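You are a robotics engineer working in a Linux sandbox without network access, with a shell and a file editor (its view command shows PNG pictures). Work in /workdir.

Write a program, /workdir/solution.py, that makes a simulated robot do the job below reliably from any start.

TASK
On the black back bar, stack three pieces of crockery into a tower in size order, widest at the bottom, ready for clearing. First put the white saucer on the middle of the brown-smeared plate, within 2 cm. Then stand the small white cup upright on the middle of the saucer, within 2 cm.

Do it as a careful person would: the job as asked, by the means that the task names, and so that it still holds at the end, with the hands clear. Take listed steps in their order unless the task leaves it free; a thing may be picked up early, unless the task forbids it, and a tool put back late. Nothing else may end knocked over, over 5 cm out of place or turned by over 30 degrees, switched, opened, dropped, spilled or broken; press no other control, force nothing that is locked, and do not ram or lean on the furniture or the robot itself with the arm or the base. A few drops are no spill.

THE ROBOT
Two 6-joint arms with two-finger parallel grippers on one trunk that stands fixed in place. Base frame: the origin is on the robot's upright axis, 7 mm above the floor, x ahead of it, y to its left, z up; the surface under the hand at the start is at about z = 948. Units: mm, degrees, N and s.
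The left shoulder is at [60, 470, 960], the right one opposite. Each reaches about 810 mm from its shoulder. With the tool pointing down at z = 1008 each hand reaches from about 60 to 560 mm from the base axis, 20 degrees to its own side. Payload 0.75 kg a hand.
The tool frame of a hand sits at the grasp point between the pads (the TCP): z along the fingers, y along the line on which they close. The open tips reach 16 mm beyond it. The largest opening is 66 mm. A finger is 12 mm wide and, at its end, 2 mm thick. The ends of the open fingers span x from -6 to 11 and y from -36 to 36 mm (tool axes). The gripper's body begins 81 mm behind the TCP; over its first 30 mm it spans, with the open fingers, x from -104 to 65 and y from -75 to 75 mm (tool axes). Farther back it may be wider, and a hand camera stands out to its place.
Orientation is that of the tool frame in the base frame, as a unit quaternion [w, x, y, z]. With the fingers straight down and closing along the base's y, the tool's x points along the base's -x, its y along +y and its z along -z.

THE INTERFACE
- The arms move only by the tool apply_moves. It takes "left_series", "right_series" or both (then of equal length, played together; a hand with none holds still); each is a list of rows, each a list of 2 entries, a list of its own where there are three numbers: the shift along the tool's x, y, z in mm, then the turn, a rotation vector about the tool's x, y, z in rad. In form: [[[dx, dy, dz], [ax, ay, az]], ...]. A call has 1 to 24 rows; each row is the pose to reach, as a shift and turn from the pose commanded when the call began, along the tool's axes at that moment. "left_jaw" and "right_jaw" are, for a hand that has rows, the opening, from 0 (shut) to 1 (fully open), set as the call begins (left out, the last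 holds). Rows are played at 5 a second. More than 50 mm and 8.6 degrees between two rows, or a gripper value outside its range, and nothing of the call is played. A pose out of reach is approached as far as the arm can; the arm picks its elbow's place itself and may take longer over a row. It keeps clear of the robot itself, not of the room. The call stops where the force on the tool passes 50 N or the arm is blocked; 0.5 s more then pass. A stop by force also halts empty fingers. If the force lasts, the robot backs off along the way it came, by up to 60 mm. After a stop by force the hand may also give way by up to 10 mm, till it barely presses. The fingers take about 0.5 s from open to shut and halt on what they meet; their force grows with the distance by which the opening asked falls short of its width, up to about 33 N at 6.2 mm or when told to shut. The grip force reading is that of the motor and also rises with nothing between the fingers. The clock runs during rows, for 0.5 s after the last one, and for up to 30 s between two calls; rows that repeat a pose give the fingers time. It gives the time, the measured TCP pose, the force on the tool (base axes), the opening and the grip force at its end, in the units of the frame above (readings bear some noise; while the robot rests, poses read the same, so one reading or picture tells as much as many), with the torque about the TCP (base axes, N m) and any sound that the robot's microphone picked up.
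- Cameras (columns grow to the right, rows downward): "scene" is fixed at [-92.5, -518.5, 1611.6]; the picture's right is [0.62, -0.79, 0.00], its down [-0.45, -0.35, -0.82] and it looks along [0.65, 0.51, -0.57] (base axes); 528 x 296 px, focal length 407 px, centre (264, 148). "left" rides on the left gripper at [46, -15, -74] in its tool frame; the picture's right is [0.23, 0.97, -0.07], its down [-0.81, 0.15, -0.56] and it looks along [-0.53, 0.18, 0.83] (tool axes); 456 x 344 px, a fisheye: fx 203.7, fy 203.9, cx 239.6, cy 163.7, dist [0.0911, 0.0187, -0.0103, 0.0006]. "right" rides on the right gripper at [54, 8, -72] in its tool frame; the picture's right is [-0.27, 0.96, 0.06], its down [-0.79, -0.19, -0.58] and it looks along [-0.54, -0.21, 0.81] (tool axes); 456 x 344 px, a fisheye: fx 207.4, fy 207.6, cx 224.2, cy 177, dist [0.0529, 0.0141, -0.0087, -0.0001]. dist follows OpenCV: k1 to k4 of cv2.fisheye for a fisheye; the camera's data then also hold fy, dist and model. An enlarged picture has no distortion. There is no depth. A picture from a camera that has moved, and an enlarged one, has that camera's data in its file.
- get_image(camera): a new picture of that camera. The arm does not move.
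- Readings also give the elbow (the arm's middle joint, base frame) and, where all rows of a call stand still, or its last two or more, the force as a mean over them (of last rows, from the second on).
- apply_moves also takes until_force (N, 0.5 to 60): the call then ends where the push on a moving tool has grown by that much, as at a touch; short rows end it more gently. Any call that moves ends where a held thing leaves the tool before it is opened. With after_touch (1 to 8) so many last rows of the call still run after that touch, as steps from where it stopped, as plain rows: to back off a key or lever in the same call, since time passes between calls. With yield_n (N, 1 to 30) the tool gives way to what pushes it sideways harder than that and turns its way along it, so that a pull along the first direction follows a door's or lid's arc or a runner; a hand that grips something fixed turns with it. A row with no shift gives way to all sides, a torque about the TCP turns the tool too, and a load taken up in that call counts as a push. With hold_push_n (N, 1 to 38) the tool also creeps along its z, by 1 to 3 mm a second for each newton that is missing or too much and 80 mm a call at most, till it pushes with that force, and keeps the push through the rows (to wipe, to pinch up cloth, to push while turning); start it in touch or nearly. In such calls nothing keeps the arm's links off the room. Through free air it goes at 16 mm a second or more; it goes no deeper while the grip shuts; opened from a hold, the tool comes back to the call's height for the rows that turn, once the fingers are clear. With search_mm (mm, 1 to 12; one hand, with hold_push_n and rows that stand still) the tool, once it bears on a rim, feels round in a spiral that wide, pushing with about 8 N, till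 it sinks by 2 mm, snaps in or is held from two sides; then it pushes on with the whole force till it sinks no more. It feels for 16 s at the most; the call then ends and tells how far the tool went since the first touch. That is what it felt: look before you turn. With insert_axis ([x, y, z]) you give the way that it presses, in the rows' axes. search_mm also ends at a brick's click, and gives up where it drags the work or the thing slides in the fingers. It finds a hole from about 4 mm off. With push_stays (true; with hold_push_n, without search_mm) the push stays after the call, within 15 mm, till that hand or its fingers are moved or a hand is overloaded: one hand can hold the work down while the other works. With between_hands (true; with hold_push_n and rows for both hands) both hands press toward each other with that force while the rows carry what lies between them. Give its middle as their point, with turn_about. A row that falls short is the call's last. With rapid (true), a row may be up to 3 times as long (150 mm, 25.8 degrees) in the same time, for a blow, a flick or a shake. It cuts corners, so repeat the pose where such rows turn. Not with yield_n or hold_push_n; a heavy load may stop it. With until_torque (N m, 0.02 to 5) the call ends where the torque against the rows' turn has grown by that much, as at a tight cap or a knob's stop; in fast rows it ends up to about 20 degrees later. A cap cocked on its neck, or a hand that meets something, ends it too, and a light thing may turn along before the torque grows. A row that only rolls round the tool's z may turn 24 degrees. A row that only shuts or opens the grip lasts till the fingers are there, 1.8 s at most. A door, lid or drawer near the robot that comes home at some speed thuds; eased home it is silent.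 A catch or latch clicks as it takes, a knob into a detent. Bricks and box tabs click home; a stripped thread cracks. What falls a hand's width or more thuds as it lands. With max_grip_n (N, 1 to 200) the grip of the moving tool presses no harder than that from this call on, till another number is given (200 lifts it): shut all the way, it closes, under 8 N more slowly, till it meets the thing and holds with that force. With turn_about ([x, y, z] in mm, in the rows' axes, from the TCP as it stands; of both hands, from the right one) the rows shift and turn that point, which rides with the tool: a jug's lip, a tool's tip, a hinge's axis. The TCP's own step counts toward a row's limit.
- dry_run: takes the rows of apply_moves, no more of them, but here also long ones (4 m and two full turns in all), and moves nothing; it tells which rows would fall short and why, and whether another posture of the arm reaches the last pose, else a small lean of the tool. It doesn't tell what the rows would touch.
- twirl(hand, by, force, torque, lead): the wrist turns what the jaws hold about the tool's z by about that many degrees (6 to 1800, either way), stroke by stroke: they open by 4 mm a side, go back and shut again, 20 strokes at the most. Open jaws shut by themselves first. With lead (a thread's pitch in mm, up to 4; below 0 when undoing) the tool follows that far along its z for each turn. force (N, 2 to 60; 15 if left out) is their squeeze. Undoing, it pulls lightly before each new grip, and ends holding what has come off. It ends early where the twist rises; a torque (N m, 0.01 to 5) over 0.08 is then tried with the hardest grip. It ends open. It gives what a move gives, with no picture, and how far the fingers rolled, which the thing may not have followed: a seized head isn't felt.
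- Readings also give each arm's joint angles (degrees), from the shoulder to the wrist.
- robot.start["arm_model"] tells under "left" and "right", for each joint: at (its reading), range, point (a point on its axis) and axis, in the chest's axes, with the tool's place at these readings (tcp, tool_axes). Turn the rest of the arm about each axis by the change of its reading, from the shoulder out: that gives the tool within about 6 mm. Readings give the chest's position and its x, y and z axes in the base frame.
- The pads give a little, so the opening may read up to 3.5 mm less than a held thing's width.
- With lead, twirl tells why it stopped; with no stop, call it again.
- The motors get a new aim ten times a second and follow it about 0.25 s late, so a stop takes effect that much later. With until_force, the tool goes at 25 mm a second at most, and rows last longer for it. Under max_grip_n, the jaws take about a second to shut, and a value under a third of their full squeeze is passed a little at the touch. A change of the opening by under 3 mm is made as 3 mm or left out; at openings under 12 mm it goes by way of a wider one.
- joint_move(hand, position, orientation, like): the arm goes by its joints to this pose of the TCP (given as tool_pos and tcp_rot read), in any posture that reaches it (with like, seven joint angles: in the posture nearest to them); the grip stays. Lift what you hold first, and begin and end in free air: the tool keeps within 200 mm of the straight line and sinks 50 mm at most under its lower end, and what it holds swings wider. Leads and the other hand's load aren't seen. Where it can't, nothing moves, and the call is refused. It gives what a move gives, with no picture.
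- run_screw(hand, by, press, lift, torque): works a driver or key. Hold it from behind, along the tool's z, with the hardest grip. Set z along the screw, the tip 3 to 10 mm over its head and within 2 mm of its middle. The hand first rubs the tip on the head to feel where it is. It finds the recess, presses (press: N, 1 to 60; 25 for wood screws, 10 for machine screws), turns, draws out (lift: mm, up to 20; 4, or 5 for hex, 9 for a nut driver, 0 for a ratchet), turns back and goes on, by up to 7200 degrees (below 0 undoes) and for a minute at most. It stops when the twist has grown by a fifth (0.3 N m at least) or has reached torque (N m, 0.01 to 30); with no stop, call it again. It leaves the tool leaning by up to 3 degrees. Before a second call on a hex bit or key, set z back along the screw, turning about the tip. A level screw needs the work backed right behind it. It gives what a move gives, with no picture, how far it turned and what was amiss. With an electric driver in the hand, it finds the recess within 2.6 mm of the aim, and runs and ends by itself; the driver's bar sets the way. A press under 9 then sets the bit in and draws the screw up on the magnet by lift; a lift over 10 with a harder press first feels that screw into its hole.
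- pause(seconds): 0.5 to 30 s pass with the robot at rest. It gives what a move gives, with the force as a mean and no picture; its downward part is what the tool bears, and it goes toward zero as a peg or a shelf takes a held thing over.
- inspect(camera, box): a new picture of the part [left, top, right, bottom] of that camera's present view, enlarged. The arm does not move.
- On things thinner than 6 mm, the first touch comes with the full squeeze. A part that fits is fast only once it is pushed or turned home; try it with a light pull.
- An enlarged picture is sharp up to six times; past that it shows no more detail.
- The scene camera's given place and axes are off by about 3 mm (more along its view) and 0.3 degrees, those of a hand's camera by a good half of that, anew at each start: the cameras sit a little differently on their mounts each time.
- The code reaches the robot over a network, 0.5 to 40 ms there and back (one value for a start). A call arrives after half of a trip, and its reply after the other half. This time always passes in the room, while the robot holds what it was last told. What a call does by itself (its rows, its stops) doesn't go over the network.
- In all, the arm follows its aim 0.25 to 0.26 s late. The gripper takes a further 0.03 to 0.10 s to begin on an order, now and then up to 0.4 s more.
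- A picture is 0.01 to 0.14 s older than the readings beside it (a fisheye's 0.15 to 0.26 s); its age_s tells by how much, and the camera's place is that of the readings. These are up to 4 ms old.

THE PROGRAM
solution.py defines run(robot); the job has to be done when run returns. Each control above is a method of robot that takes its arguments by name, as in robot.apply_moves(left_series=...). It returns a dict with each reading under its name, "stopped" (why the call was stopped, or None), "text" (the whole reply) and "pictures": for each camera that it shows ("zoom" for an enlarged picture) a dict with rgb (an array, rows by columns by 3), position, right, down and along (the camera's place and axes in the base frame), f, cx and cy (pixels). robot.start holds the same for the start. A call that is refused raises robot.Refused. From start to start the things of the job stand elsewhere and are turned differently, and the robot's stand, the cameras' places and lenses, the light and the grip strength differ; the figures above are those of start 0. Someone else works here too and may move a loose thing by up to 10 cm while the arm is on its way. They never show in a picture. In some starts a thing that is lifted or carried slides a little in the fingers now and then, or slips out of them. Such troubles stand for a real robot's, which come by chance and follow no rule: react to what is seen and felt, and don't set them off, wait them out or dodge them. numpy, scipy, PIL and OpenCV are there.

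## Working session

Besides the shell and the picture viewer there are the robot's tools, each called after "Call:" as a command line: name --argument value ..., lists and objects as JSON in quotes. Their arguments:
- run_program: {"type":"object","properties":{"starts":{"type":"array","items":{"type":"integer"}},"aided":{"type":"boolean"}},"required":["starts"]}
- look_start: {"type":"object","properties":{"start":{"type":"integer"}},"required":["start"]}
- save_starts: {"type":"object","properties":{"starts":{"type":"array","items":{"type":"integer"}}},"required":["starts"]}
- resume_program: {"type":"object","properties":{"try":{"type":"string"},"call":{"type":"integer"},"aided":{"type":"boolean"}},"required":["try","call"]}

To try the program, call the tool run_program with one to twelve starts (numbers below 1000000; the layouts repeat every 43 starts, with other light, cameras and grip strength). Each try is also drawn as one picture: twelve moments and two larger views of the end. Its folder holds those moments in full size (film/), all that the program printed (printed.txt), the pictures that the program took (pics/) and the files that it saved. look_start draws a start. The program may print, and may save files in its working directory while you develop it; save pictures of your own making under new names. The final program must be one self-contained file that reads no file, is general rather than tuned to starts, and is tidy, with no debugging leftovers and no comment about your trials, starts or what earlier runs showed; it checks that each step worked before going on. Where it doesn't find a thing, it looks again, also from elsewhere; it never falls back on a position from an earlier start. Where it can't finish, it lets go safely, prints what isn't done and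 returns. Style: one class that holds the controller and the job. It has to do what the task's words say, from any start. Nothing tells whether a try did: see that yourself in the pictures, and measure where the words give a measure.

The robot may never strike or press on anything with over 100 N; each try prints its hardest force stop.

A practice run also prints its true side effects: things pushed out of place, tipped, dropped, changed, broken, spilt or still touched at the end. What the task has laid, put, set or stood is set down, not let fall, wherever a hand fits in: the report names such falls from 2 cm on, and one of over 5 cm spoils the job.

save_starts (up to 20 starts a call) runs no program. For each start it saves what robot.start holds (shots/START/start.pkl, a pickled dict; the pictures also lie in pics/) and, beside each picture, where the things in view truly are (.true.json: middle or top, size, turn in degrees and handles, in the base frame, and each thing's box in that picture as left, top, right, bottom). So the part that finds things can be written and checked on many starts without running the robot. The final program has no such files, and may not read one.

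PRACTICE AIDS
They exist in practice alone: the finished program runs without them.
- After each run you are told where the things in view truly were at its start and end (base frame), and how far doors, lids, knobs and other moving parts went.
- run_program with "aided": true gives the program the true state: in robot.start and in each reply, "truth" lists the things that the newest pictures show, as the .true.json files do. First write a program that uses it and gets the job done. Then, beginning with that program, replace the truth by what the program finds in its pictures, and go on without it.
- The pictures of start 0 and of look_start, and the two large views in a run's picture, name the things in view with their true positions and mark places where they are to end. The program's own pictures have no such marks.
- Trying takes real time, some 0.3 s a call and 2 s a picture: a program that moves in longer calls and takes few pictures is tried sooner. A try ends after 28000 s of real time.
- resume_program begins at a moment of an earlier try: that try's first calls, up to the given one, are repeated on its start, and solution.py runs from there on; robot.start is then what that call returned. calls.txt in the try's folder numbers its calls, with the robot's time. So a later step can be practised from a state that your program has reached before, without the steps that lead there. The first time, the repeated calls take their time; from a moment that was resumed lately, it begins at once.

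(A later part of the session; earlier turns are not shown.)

```bash
cd /workdir && wc -l vis.py arm.py job.py dbg.py && cat vis.py
```

```text
  325 vis.py
  239 arm.py
  650 job.py
   65 dbg.py
 1279 total
import cv2
import numpy as np
from scipy import ndimage
from scipy.spatial.transform import Rotation

UP = np.array([0.0, 0.0, 1.0])
# Outer profiles (radius, height) of the set of crockery at scale 1; the scale is measured.
PROFILES = {
    "saucer": np.array([[34.0, 0.0], [60.0, 9.5], [60.0, 12.3]]),
    "plate": np.array([[50.0, 0.0], [84.8, 11.0], [84.8, 14.4]]),
    "cup": np.array([[18.6, 0.0], [25.8, 12.7], [30.2, 33.7], [31.0, 54.0]]),
}
WELL = 7.0  # the height of the flat middle of a dish
# How a piece rests off the middle of the one below it: (offset, height of its foot, outward lean in degrees).
RESTS = {
    "saucer": np.array([[16, 7, 0], [40, 10, -5], [60, 13, -10], [80, 13, -6], [95, 10, 14], [115, 7, 12], [145, 2, 4]], float),
    "cup": np.array([[10, 7, 0], [20, 8.5, -4], [35, 11, -10], [60, 12, -10]], float),
}
HANDLE = np.array([[37, 43], [43, 43], [46, 37], [49, 29], [46, 22], [42, 16], [35, 14]], float)


def unit(v):
    v = np.asarray(v, float)
    return v / np.linalg.norm(v, axis=-1, keepdims=True)


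def turn(rotvec):
    return Rotation.from_rotvec(rotvec).as_matrix()


def wrap(degrees):
    return (degrees + 180) % 360 - 180


def across(axis):
    """Two unit vectors at right angles to axis and to each other."""
    first = unit(np.cross([0.0, 1.0, 0.0] if abs(axis[1]) < 0.9 else [1.0, 0.0, 0.0], axis))
    return first, np.cross(axis, first)


def project(pic, points):
    """Pixels at which a picture shows points of the base frame."""
    d = np.asarray(points, float) - pic["position"]
    x, y, z = d @ pic["right"], d @ pic["down"], d @ pic["along"]
    if pic.get("model") == "fisheye":
        r = np.hypot(x, y) + 1e-9
        t = np.arctan2(r, z)
        gain = t * (1 + sum(k * np.minimum(t, 1.5) ** (2 * i + 2) for i, k in enumerate(pic["dist"]))) / r
    else:
        gain = 1 / np.maximum(z, 1e-6)
    return np.stack([pic["cx"] - 0.5 + pic["f"] * gain * x,
                     pic["cy"] - 0.5 + pic.get("fy", pic["f"]) * gain * y], -1)


def rays(pic, pixels):
    """Unit lines of sight, in the base frame, of a picture's pixels."""
    pixels = np.asarray(pixels, float)
    x = (pixels[..., 0] + 0.5 - pic["cx"]) / pic["f"]
    y = (pixels[..., 1] + 0.5 - pic["cy"]) / pic.get("fy", pic["f"])
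    z = np.ones_like(x)
    if pic.get("model") == "fisheye":
        r = np.hypot(x, y) + 1e-9
        t = r
        for _ in range(10):
            t = r / (1 + sum(k * np.minimum(t, 1.5) ** (2 * i + 2) for i, k in enumerate(pic["dist"])))
        x, y, z = x / r * np.sin(t), y / r * np.sin(t), np.cos(t)
    return unit(x[..., None] * pic["right"] + y[..., None] * pic["down"] + z[..., None] * pic["along"])


def sample(image, pixels):
    """Values of a one-channel image between its pixels; nan outside."""
    return ndimage.map_coordinates(image, [pixels[..., 1], pixels[..., 0]], order=1, cval=np.nan)


def hide(pic, bodies):
    """Mark the parts of a picture that convex bodies, given by their corners, cover."""
    mask = np.zeros(np.shape(pic["rgb"])[:2], np.uint8)
    for corners in bodies:
        ahead = corners[(corners - pic["position"]) @ pic["along"] > 2]
        if len(ahead) > 2:
            cv2.fillConvexPoly(mask, cv2.convexHull(np.clip(project(pic, ahead), -2e4, 2e4).astype(np.int32)), 1)
    return dict(pic, hidden=cv2.dilate(mask, np.ones((11, 11))).astype(np.float32) + pic.get("hidden", 0))


def in_sight(pic, pixels):
    return sample(pic.get("hidden", 0 * channel(pic, "red")), pixels) < 0.5


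def channel(pic, name):
    """'white' is high on clean china only, 'bright' on smeared china too."""
    if name not in pic:
        rgb = cv2.GaussianBlur(np.asarray(pic["rgb"], np.float32), (0, 0), 0.6)
        pic["white"], pic["bright"] = rgb.min(2), rgb.max(2)
        pic["red"], pic["green"], pic["blue"] = rgb[..., 0], rgb[..., 1], rgb[..., 2]
    return pic[name]


def circle(piece, radius, height, count=48):
    """Points on a ring about a piece's axis; radius and height are at scale 1."""
    a, b = across(piece["axis"])
    t = np.arange(count)[:, None] * 2 * np.pi / count
    return piece["foot"] + piece["scale"] * (height * piece["axis"] + radius * (np.cos(t) * a + np.sin(t) * b))


def surface(piece):
    return np.vstack([circle(piece, r, h, 72) for r, h in PROFILES[piece["kind"]]])


def ground(kind, points, scale):
    """The height of a dish's upper face, or of the bar beside it, under points given from the dish's foot."""
    (well, _), _, (radius, top) = PROFILES[kind] * scale
    return np.interp(np.linalg.norm(points[..., :2], axis=-1), [well, radius, radius + 3, radius + 4], [WELL * scale, top, top, 0])


def make_piece(kind, foot, scale, axis=UP):
    return {"kind": kind, "foot": np.array(foot, float), "scale": float(scale), "axis": unit(axis)}


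def moved(piece, shift, rotvec=(0, 0, 0), about=0.0):
    """A piece shifted, then turned about a point."""
    return dict(piece, foot=about + turn(rotvec) @ (piece["foot"] + shift - about), axis=turn(rotvec) @ piece["axis"])


def apart(first, second):
    """The level distance between two pieces' feet."""
    return np.linalg.norm((first["foot"] - second["foot"])[:2])


def fit_outline(pic, guess, slack, reach, any_ground=False, count=72):
    """Fit a piece's outline to the bright-to-dark edges of a picture.

    slack: how far (sideways mm, height mm, lean degrees, scale) the piece may be from the guess.
    reach: how far from the guessed outline edges are sought, in mm.
    any_ground: take every change of colour for an edge, as the piece is not seen against the black bar.
    """
    names = ["red", "green", "blue"] if any_ground else ["bright" if guess["kind"] == "plate" else "white"]
    eye = np.asarray(pic["position"], float)
    top = PROFILES[guess["kind"]][-1, 1]
    pivot = guess["foot"] + guess["axis"] * top * guess["scale"]
    view = unit(pivot - eye)
    plane = np.array(across(view))
    lean = np.array(across(guess["axis"]))
    sigma = np.array([slack[0], slack[0], slack[1], np.radians(slack[2]), np.radians(slack[2]), slack[3]])

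    def piece_at(x):
        x = x * sigma
        axis, scale = unit(guess["axis"] + x[3:5] @ lean), guess["scale"] + x[5]
        shift = x[:2] @ lean + x[2] * guess["axis"]
        return make_piece(guess["kind"], pivot + shift - axis * top * scale, scale, axis)

    def flat(x):
        d = surface(piece_at(x)) - eye
        return d @ plane.T / np.maximum(d @ view, 5.0)[:, None]

    def pixels(points):
        return project(pic, eye + 100 * (view + points @ plane))

    x = np.zeros(6)
    pixel = 1e-3 / max(np.sqrt(abs(np.linalg.det(pixels(1e-3 * np.eye(2)) - pixels(np.zeros(2))))), 1e-3)
    width = float(np.clip(reach / np.linalg.norm(pivot - eye) / pixel, 3.0, 80.0))
    widths = [width, width] + [w for w in width * 0.55 ** np.arange(1, 7) if w > 3] + [3.0, 3.0]
    for width in widths:
        hull = cv2.convexHull((flat(x) * 1e3).astype(np.float32))[:, 0].astype(float) / 1e3
        sides = np.roll(hull, -1, 0) - hull
        lengths = np.linalg.norm(sides, axis=1)
        ends = np.cumsum(lengths)
        at = (np.arange(count) + 0.5) / count * ends[-1]
        i = np.searchsorted(ends, at)
        points = hull[i] + sides[i] * (1 - (ends[i] - at) / lengths[i])[:, None]
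        normals = unit(sides[i][:, ::-1] * [1, -1])
        steps = np.arange(-np.ceil(width) - 2, np.ceil(width) + 2.1, 0.5)
        probes = pixels(points[:, None] + normals[:, None] * (steps * pixel)[:, None])
        lines = np.stack([sample(channel(pic, name), probes) for name in names], -1)
        drop = np.nan_to_num(lines[:, :-6] - lines[:, 6:] + lines[:, 2:-4] - lines[:, 4:-2]) / 1.5
        drop = np.sqrt((drop ** 2).mean(-1)) if any_ground else drop[..., 0]
        steps = steps[3:-3]
        j = np.argmax((drop * (1 - 0.5 * (steps / width) ** 2))[:, 1:-1], 1) + 1
        rows = np.arange(count)
        before, peak, after = drop[rows, j - 1], drop[rows, j], drop[rows, j + 1]
        offset = steps[j] + 0.25 * np.clip((after - before) / np.maximum(2 * peak - before - after, 1e-3), -2, 2)
        shown = in_sight(pic, pixels(points))
        strong = peak > (8.0 if any_ground else max(10.0, 0.2 * np.percentile(peak, 75)))
        strong &= shown & in_sight(pic, pixels(points + normals * offset[:, None] * pixel))
        edge = (points * normals).sum(1) + offset * pixel

        def misfit(x):
            return ((flat(x) @ normals.T).max(0) - edge) / pixel

        for tolerance in np.array([0.6, 0.3, 0.15]) * width:
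            r = misfit(x)
            slope = np.stack([(misfit(x + 0.01 * e) - r) / 0.01 for e in np.eye(6)], 1)
            weight = strong / (1 + (r / tolerance) ** 2) ** 2 / (0.5 * width) ** 2
            x = x - np.linalg.solve(slope.T * weight @ slope + np.eye(6), slope.T @ (weight * r) + x)
            x = np.clip(x, -5, 5)
    size = ends[-1] / pixel / (2 * np.pi)
    hits = strong & (abs(misfit(x)) < 0.5 + 0.012 * size)
    return dict(piece_at(x), support=hits.sum() / max(shown.sum(), 0.55 * count), size=size, strain=np.abs(x).max(), hits=hits,
                contrast=np.median(peak[hits]) if hits.any() else 0.0, outline=pixels(points), res=misfit(x))


def best_fit(pic, guesses, slack, allowed=lambda piece: True):
    """The best outline against any ground that one of the guesses leads to; earlier ones are preferred."""
    best = dict(guesses[0], support=0.0)
    for guess in guesses:
        seen = fit_outline(pic, fit_outline(pic, guess, slack, 4, True), slack, 2, True)
        if seen["support"] > best["support"] + 0.05 and allowed(seen):
            best = seen
        if best["support"] > 0.85:
            break
    return best


def ring_centres(pic, height, radius, near, within, count):
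    """Likely centres of a bright level ring at a height, best first, as (votes, x, y)."""
    if "edges" not in pic:
        grey = channel(pic, "red")
        rows, columns = np.nonzero(cv2.Canny(grey.astype(np.uint8), 60, 120, L2gradient=True))
        uphill = unit(np.stack([ndimage.gaussian_filter(grey, 1.0, order=order)[rows, columns] + 1e-6
                                for order in ((0, 1), (1, 0))], 1))
        at = np.stack([columns, rows], 1)
        pic["edges"] = rays(pic, [at, at + uphill[:, ::-1] * [1, -1], at + uphill])[:, in_sight(pic, at)]
    sight = pic["edges"][:, (pic["edges"][..., 2] < -0.1).all(0)]
    point, along, inward = pic["position"][:2] + sight[..., :2] * (height - pic["position"][2]) / sight[..., 2:]
    length = np.linalg.norm(along - point, axis=1)
    normal = (along - point)[:, ::-1] * [1, -1] / length[:, None]
    votes = point + radius * normal * np.sign((normal * (inward - point)).sum(1))[:, None]
    bins = [near[i] + np.arange(-within, within + 4.0, 4.0) for i in (0, 1)]
    tally = np.histogram2d(votes[:, 0], votes[:, 1], bins, weights=np.minimum(length / radius, 0.2))[0]
    tally = ndimage.gaussian_filter(tally, 0.6 + radius / 80)
    i, j = np.nonzero((tally == ndimage.maximum_filter(tally, 9)) & (tally > 0.012))
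    return sorted(zip(tally[i, j], bins[0][i] + 2, bins[1][j] + 2), reverse=True)[:count]


def smear(pic, piece):
    """How brown the china inside an outline is; infinite where it is no china or holds food."""
    radius, top = PROFILES[piece["kind"]][-1]
    at = project(pic, [circle(piece, radius * part, top - 5 * (1 - part), 36) for part in np.linspace(0.05, 0.88, 18)])
    rgb = 1 + np.nan_to_num(np.stack([sample(channel(pic, name), at) for name in ("red", "green", "blue")], -1))
    shown = in_sight(pic, at)
    if shown.mean() < 0.1:
        return np.inf

    def whitest(among):
        return among & (rgb.min(-1) >= np.percentile(rgb[among].min(-1), 88))

    lit = shown & (rgb[..., 0] >= 0.5 * np.percentile(rgb[shown, 0], 90))
    white = rgb[whitest(shown)].mean(0)
    red, green, blue = np.moveaxis(rgb / white, -1, 0)
    warmth = (red - blue) / red
    food = ((warmth > 0.5) & lit & (red > 0.7))[:9].mean() > 0.06
    green_band = piece["kind"] != "cup" and np.percentile((green - red) * lit, 60, axis=1)[12:].max() > 0.05
    if white.mean() < 90 or np.ptp(white) > 0.36 * white.max() or food or green_band:
        return np.inf
    # Glare is clipped to pure white, so beside it the camera's colour cast would pass for a smear.
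    matt = lit & (rgb.max(-1) < 246)
    matt = matt if matt.sum() > 0.1 * lit.sum() else lit
    return np.percentile(warmth[matt], 88) - warmth[whitest(matt)].mean()


def looks_right(pic, piece):
    return smear(pic, piece) < {"saucer": 0.07, "cup": 0.2, "plate": 0.5}[piece["kind"]]


def search(pic, kind, level, scale, near, within, slack, count=6, axis=UP):
    """Outlines of a kind that stand at a level near a place, best first."""
    radius, top = PROFILES[kind][-1] * scale
    found = [fit_outline(pic, make_piece(kind, [x, y, level], scale, axis), slack, 0.25 * radius + 3)
             for _, x, y in ring_centres(pic, level + top, radius, near, within, count)]
    distinct = []
    for piece in sorted(found, key=lambda piece: -piece["support"]):
        if piece["support"] > 0.45 and all(apart(piece, other) > radius for other in distinct):
            distinct.append(piece)
    return distinct


def find_rim(pic, kind, base, within):
    """Where a piece's rim shows best if the piece rests on or against another one, china on china."""
    a, b = across(base["axis"])
    radius, top = PROFILES[kind][-1]
    image = channel(pic, "white")
    t = np.arange(40)[:, None] * 2 * np.pi / 40
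    spokes = np.cos(t) * a + np.sin(t) * b
    centre = np.zeros(2)
    coarse = 1.25 if kind == "cup" else 3.0
    for extent, step in ((within, coarse), (coarse, coarse / 4)):
        line = np.arange(-extent, extent + step / 2, step)
        shifts = centre + np.stack(np.meshgrid(line, line), -1).reshape(-1, 2)
        offset = np.linalg.norm(shifts, axis=1, keepdims=True) + 1e-6
        rise, lean = (np.interp(offset, RESTS[kind][:, 0], RESTS[kind][:, i]) for i in (1, 2))
        feet = base["foot"] + base["scale"] * (shifts @ [a, b] + rise * base["axis"])
        axes = unit(base["axis"] + np.tan(np.radians(lean)) * (shifts @ [a, b]) / offset)
        out = unit(spokes - (axes @ spokes.T / (axes @ base["axis"])[:, None])[..., None] * base["axis"])

        def ring(extra):
            return sample(image, project(pic, (feet + base["scale"] * top * axes)[:, None] + base["scale"] * (radius + extra) * out))

        if kind == "cup":
            lip = ring(-1.5)
            contrast = np.minimum(lip - ring(-5.0), 2 * (lip - ring(2.0)) + 0.04 * lip) / (lip + 20) / 0.08
        else:
            inside = ring(-1.0 - 0.7 * step)
            contrast = (inside - ring(1.5 + 0.7 * step)) / (inside + 60) / 0.08
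        scores = np.clip(np.nan_to_num(contrast), -1, 1).mean(1)
        best = np.argmax(scores)
        centre = shifts[best]
    return dict(make_piece(kind, feet[best], base["scale"], axes[best]), support=scores[best])


def handle_bearing(pic, cup):
    """The direction (degrees) in which a cup's handle stands out; None where its body hides it."""
    image = channel(pic, "white")
    body = cv2.convexHull(project(pic, np.vstack([circle(cup, r + 3, h) for r, h in PROFILES["cup"] * [1, 1.05]]))
                          .astype(np.float32))
    china = np.nanmedian(sample(image, project(pic, circle(cup, 20, 40))))
    loops = project(pic, [circle(cup, r, h, 72) for r, h in HANDLE])
    beside = np.array([[cv2.pointPolygonTest(body, (float(u), float(v)), False) < 0 for u, v in ring] for ring in loops])
    values = sample(image, loops)
    beside &= np.isfinite(values)
    if not beside.any():
        return None
    ground = np.median(values[beside])
    score = np.where(beside, np.clip(4 * (values - ground) / max(china - ground, 20) - 1.6, -1, 1), 0).mean(0)
    best = np.argmax(ndimage.gaussian_filter1d(score, 0.7, mode="wrap"))
    out = circle(cup, 1, 0, 72)[best] - cup["foot"]
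    return np.degrees(np.arctan2(out[1], out[0])) if score[best] > 0.15 else None
```

```bash
cd /workdir && cat arm.py
```

```text
HANDS = ("left", "right")
FULL_OPENING = 66.0
TIP = 16.0
BAR_HEIGHT = 938.0  # above the floor, at scale 1; only a first guess
FLOOR = -7.0
SEAT = {"saucer": 7.0, "cup": 14.0}  # how high a stacked piece's foot is above the bar, at scale 1
LONGEST_SPAN = 600.0  # shoulder to wrist
NEAREST_WRIST = 165.0  # from the waist's axis
SCOOP_TILT, CARRY_TILT = 51.0, 65.0
SCOOP_OPENING, RELEASE_OPENING = 22.0, 44.0
CUP_GRIP = 39.0  # above the cup's foot, at scale 1
LOW_GAP = {"saucer": 19.0, "cup": 28.0}  # under a load over the bare bar
HIGH_GAP = {"saucer": 30.0, "cup": 46.0}  # the same near the plate
# Where a hand's camera sees most of the plate past the load: beyond its middle, and toward the other hand.
LOOKOUT = {"saucer": (20.0, 26.0), "cup": (-70.0, 0.0)}
SWINGS = (0, 22, -22, 40, -40, 60, -60)
ROUNDS = 12
# Corners of a shut finger, in tool axes.
FINGER = np.array([[x, y, z] for z, half, thick in ((17, 6, 3), (-38, 20, 27), (-62, 22, 35))
                   for x in (-half, half) for y in (-1, thick)], float)
# Balls of 12 mm radius that outline the hand, in tool axes.
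HAND_OUTLINE = np.array([[x, y, z] for x in (-20, 15) for y in (-63, -30, 0, 30, 63) for z in (-93, -105)]
                        + [[0, y, z] for y, z in ((-40, -30), (40, -30), (-55, -60), (55, -60))]
                        + [[x, y, z] for x, z in ((53, -78), (-60, -95), (-92, -93), (-92, -130)) for y in (-15, 15)],
                        float)
# How far a piece may be from where it is expected: sideways mm, height mm, lean degrees, scale.
SCENE_SLACK = (12, 1, 0.5, 0.015)
HAND_SLACK = (15, 12, 4, 1e-4)
CARRY_SLACK = (14, 5, 2, 1e-4)
CLOSE_SLACK = (4, 2, 1.5, 1e-4)
STILL_SLACK = (0.7, 0.7, 0.5, 1e-4)
HELD_SLACK = {"saucer": (5, 2, 3, 1e-4), "cup": (8, 5, 10, 1e-4)}


class Setback(Exception):
    """A step did not work out, so the robot has to look at the bar again."""


class CrockeryStacker:
    def __init__(self, robot):
        self.robot = robot
        self.now = robot.start
        self.shoulder, self.bent = {}, {}
        for hand in HANDS:
            model = robot.start["arm_model"][hand]
            joints = np.array([model["point"][i] for i in (1, 3, 5)] + [model["tcp"]], float)
            self.shoulder[hand] = joints[0] + robot.start["chest position"]
            self.links = np.linalg.norm(np.diff(joints, axis=0), axis=1)
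        self.command = {hand: self.reading(hand) for hand in HANDS}
        self.target = {hand: self.upright_pose(hand) for hand in HANDS}
        self.adrift = set(HANDS)  # hands whose commanded pose is known only roughly
        self.way = {hand: np.zeros(4, int) for hand in HANDS}
        self.trim = {hand: np.zeros((2, 4)) for hand in HANDS}
        self.skew = {hand: np.eye(3) for hand in HANDS}
        self.eye = np.array(robot.start["pictures"]["scene"]["position"], float)
        self.level = self.scale = self.handle = None
        self.gauged = False
        self.where, self.tower = {}, {}
        self.stood, self.failures = [], []
        self.load = self.attempt = None
        self.tip_error = 0.0

    # ---- arm model

    def reading(self, hand):
        """The TCP's position and axes as last read."""
        w, x, y, z = self.now[hand + "_tcp_rot"]
        return np.array(self.now[hand + "_tool_pos"], float), Rotation.from_quat([x, y, z, w]).as_matrix()

    def tool(self, hand):
        """The reading, with the axes set right by what the hand's camera has shown."""
        position, axes = self.reading(hand)
        return position, axes @ self.skew[hand]

    def axes(self, hand, pose):
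        """Tool axes of a pose (x, y, z, tilt away from the shoulder, roll, swing out of the arm's plane)."""
        d = pose[:3] - self.shoulder[hand]
        heading = np.degrees(np.arctan2(d[1], d[0])) + pose[5]
        return Rotation.from_euler("ZYZ", [heading, 180 - pose[3], pose[4]], degrees=True).as_matrix()

    def posture(self, hand, position, axes):
        """Waist, shoulder, elbow and wrist angles (degrees, upward positive) and the joints' places."""
        upper, fore, last = self.links
        shoulder, wrist = self.shoulder[hand], position - last * axes[:, 2]
        d = wrist - shoulder
        out, span = unit(d * [1, 1, 0]), min(np.linalg.norm(d), upper + fore - 0.1)
        rise = np.arctan2(d[2], d @ out)
        first = rise + np.arccos((upper ** 2 + span ** 2 - fore ** 2) / (2 * upper * span))
        second = rise - np.arccos((fore ** 2 + span ** 2 - upper ** 2) / (2 * fore * span))
        third = np.arctan2(axes[2, 2], axes[:, 2] @ out)
        elbow = shoulder + upper * (np.cos(first) * out + np.sin(first) * UP)
        angles = np.degrees([np.arctan2(d[1], d[0]), first, second - first, third - second])
        return angles, [shoulder, shoulder, elbow, wrist], np.cross(out, UP)

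    def lead(self, hand, position, axes):
        """The command that brings the soft joints to a pose, each from the side it comes from."""
        _, pivots, hinge = self.posture(hand, position, axes)
        load = np.linalg.norm((position - self.shoulder[hand])[:2]) / 500
        band = np.array([[-0.15, -0.1 * load, -0.2, -0.15], [0.15, 2.0 * load, 0.65, 0.4]]) + self.trim[hand]
        extra = np.radians(band[self.way[hand], range(4)])
        for j in (3, 2, 1, 0):
            bend = turn((hinge if j else UP) * extra[j])
            position, axes = pivots[j] + bend @ (position - pivots[j]), bend @ axes
        return position, axes

    def aim(self, hand, point, up, tool_point, tool_up, swing):
        """The pose that lays a point and a direction of the tool on a point and a direction of the room."""
        pose = np.r_[point, 0.0, 0.0, swing]
        for _ in range(5):
            pose[3:5] = 90.0, 0.0
            pose[3] = np.degrees(np.arccos(-tool_up[2]) - np.arctan2(up @ self.axes(hand, pose)[:, 2], up[2]))
            seen = up @ self.axes(hand, pose)
            pose[4] = np.degrees(np.angle(complex(*seen[:2]) / complex(*tool_up[:2])))
            pose[:3] = point - self.axes(hand, pose) @ tool_point
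        return pose

    def stretch(self, hand, pose):
        """How far the wrist is from the shoulder, and from the waist's axis."""
        d = pose[:3] - self.links[2] * self.axes(hand, pose)[:, 2] - self.shoulder[hand]
        return np.linalg.norm(d), np.linalg.norm(d[:2])

    def drawn_in(self, hand, pose):
        """The pose, drawn toward the shoulder as far as the arm's length demands."""
        pose = np.array(pose, float)
        back = unit((self.shoulder[hand] - pose[:3]) * [1, 1, 0])
        for _ in range(8):
            pose[:3] += back * max(0.0, self.stretch(hand, pose)[0] - LONGEST_SPAN)
        return pose

    def feasible(self, hand, pose):
        span, radius = self.stretch(hand, pose)
        if span > LONGEST_SPAN + 0.5 or radius < NEAREST_WRIST:
            return False
        if pose[5] == 0:
            return True
        axes = self.axes(hand, pose)
        _, pivots, hinge = self.posture(hand, pose[:3], axes)
        forearm = unit(pivots[3] - pivots[2])
        straight = np.array([np.cross(forearm, hinge), -hinge, forearm])
        twist, bend, roll = Rotation.from_matrix(straight @ axes).as_euler("ZYZ", degrees=True)
        roll = wrap(twist + roll - pose[4]) + pose[4] - twist
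        return abs(twist) < 160 and 12 < bend < 115 and abs(roll) < 160

    def clearance(self, hand, pose, pieces):
        """The least gap between the hand at a pose and any of the pieces."""
        points = pose[:3] + HAND_OUTLINE @ self.axes(hand, pose).T
        gaps = [100.0]
        for piece in pieces:
            radius, top = PROFILES[piece["kind"]][-1] * self.scale
            d = points - piece["foot"]
            radius += 15 * (piece["kind"] == "cup")
            gaps.append(np.maximum(np.linalg.norm(d[:, :2], axis=1) - radius, d[:, 2] - top).min() - 12)
        return min(gaps)

    # ---- motion

    def play(self, hand, goals, opening=None, **options):
        """Send commanded poses as rows; False if the hand was stopped or fell short."""
        path = [self.command[hand]]
        for position, axes in goals:
            start, start_axes = path[-1]
            twist = Rotation.from_matrix(start_axes.T @ axes).as_rotvec()
            parts = int(max(np.linalg.norm(position - start) / 45, np.linalg.norm(twist) / np.radians(7.0))) + 1
            path += [(start + (position - start) * i / parts, start_axes @ turn(twist * i / parts))
                     for i in range(1, parts + 1)]
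        if opening is not None:
            options[hand + "_jaw"] = float(np.clip(opening / FULL_OPENING, 0, 1))
        for first in range(1, len(path), 20):
            start, start_axes = self.command[hand]
            chunk = path[first:first + 20]
            options[hand + "_series"] = [[((position - start) @ start_axes).tolist(),
                                          Rotation.from_matrix(start_axes.T @ axes).as_rotvec().tolist()]
                                         for position, axes in chunk]
            self.now = self.robot.apply_moves(**options)
            here = self.reading(hand)
            if self.now["stopped"] or "out of reach" in self.now["text"] or np.linalg.norm(here[0] - chunk[-1][0]) > 45:
                self.command[hand] = here if self.now["stopped"] else self.lead(hand, *here)
                self.adrift.add(hand)
                return False
            self.command[hand] = chunk[-1]
        return True

    def move(self, hand, pose, step=25.0, opening=None, free=True, arc=False, **options):
        """Move in a line to a pose, step mm a row; in free air, learn how far the joints lag."""
        start, pose = self.target[hand], self.drawn_in(hand, pose)
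        ends = [complex(*(end[:2] - self.shoulder[hand][:2])) for end in (start, pose)]
        count = int(max(np.linalg.norm(pose[:3] - start[:3]) / step, np.abs(pose[3:] - start[3:]).max() * 5 / step)) + 1
        begin = self.posture(hand, *self.tool(hand))[0]
        angles = begin if free else self.bent[hand]
        poses, goals = [], []
        for i in range(1, count + 1):
            between = start + (pose - start) * i / count
            if arc:
                place = ends[0] * (ends[1] / ends[0]) ** (i / count)
                between[:2] = self.shoulder[hand][:2] + [place.real, place.imag]
            poses.append(self.drawn_in(hand, between))
            position, axes = poses[-1][:3], self.axes(hand, poses[-1])
            wanted = self.posture(hand, position, axes)[0]
            moving = abs(wanted - angles) > 0.12
            self.way[hand] = np.where(moving, wanted > angles, self.way[hand])
            angles = self.bent[hand] = np.where(moving, wanted, angles)
            goals.append(self.lead(hand, position, axes @ self.skew[hand].T))
        done = self.play(hand, goals + goals[-1:] * (2 if free else 1), opening, **options)
        position, axes = self.tool(hand)
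        if not done:
            pose = min(poses, key=lambda other: np.linalg.norm(self.axes(hand, other) - axes))
            pose[:3] = position
        elif free:
            error = np.clip(wanted - self.posture(hand, position, axes)[0], -1, 1) * (abs(wanted - begin) > 0.12)
            self.trim[hand][self.way[hand], range(4)] += 0.5 * error
            self.trim[hand] = np.clip(self.trim[hand], -1.2, 1.2)
        self.target[hand] = pose
        return done

    def jaws(self, hand, opening, rows=3, **options):
        return self.play(hand, [self.command[hand]] * rows, opening, **options)

    def upright_pose(self, hand):
        """The pose that points a hand straight down, just above where it is."""
        position, axes = self.reading(hand)
        pose = np.r_[position + 4 * UP, 0.0, 0.0, 0.0]
        pose[4] = np.degrees(Rotation.from_matrix(self.axes(hand, pose).T @ axes).as_rotvec()[2])
        return pose

    def take_command(self, hand, pose):
        """Bring a hand to an upright pose by its joints, so that its commanded pose is known exactly."""
        x, y, z, w = Rotation.from_matrix(self.axes(hand, pose)).as_quat()
        like = [*self.now[hand + "_joint angles"][:4], 0.0, 100.0, -pose[4]]
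        try:
            self.now = self.robot.joint_move(hand=hand, position=pose[:3].tolist(), orientation=[w, x, y, z], like=like)
        except self.robot.Refused:
            return
        if self.now["stopped"]:
            self.target[hand], self.command[hand] = self.upright_pose(hand), self.reading(hand)
        else:
            self.target[hand], self.command[hand] = pose, (pose[:3].copy(), self.axes(hand, pose))
            self.adrift.discard(hand)
```

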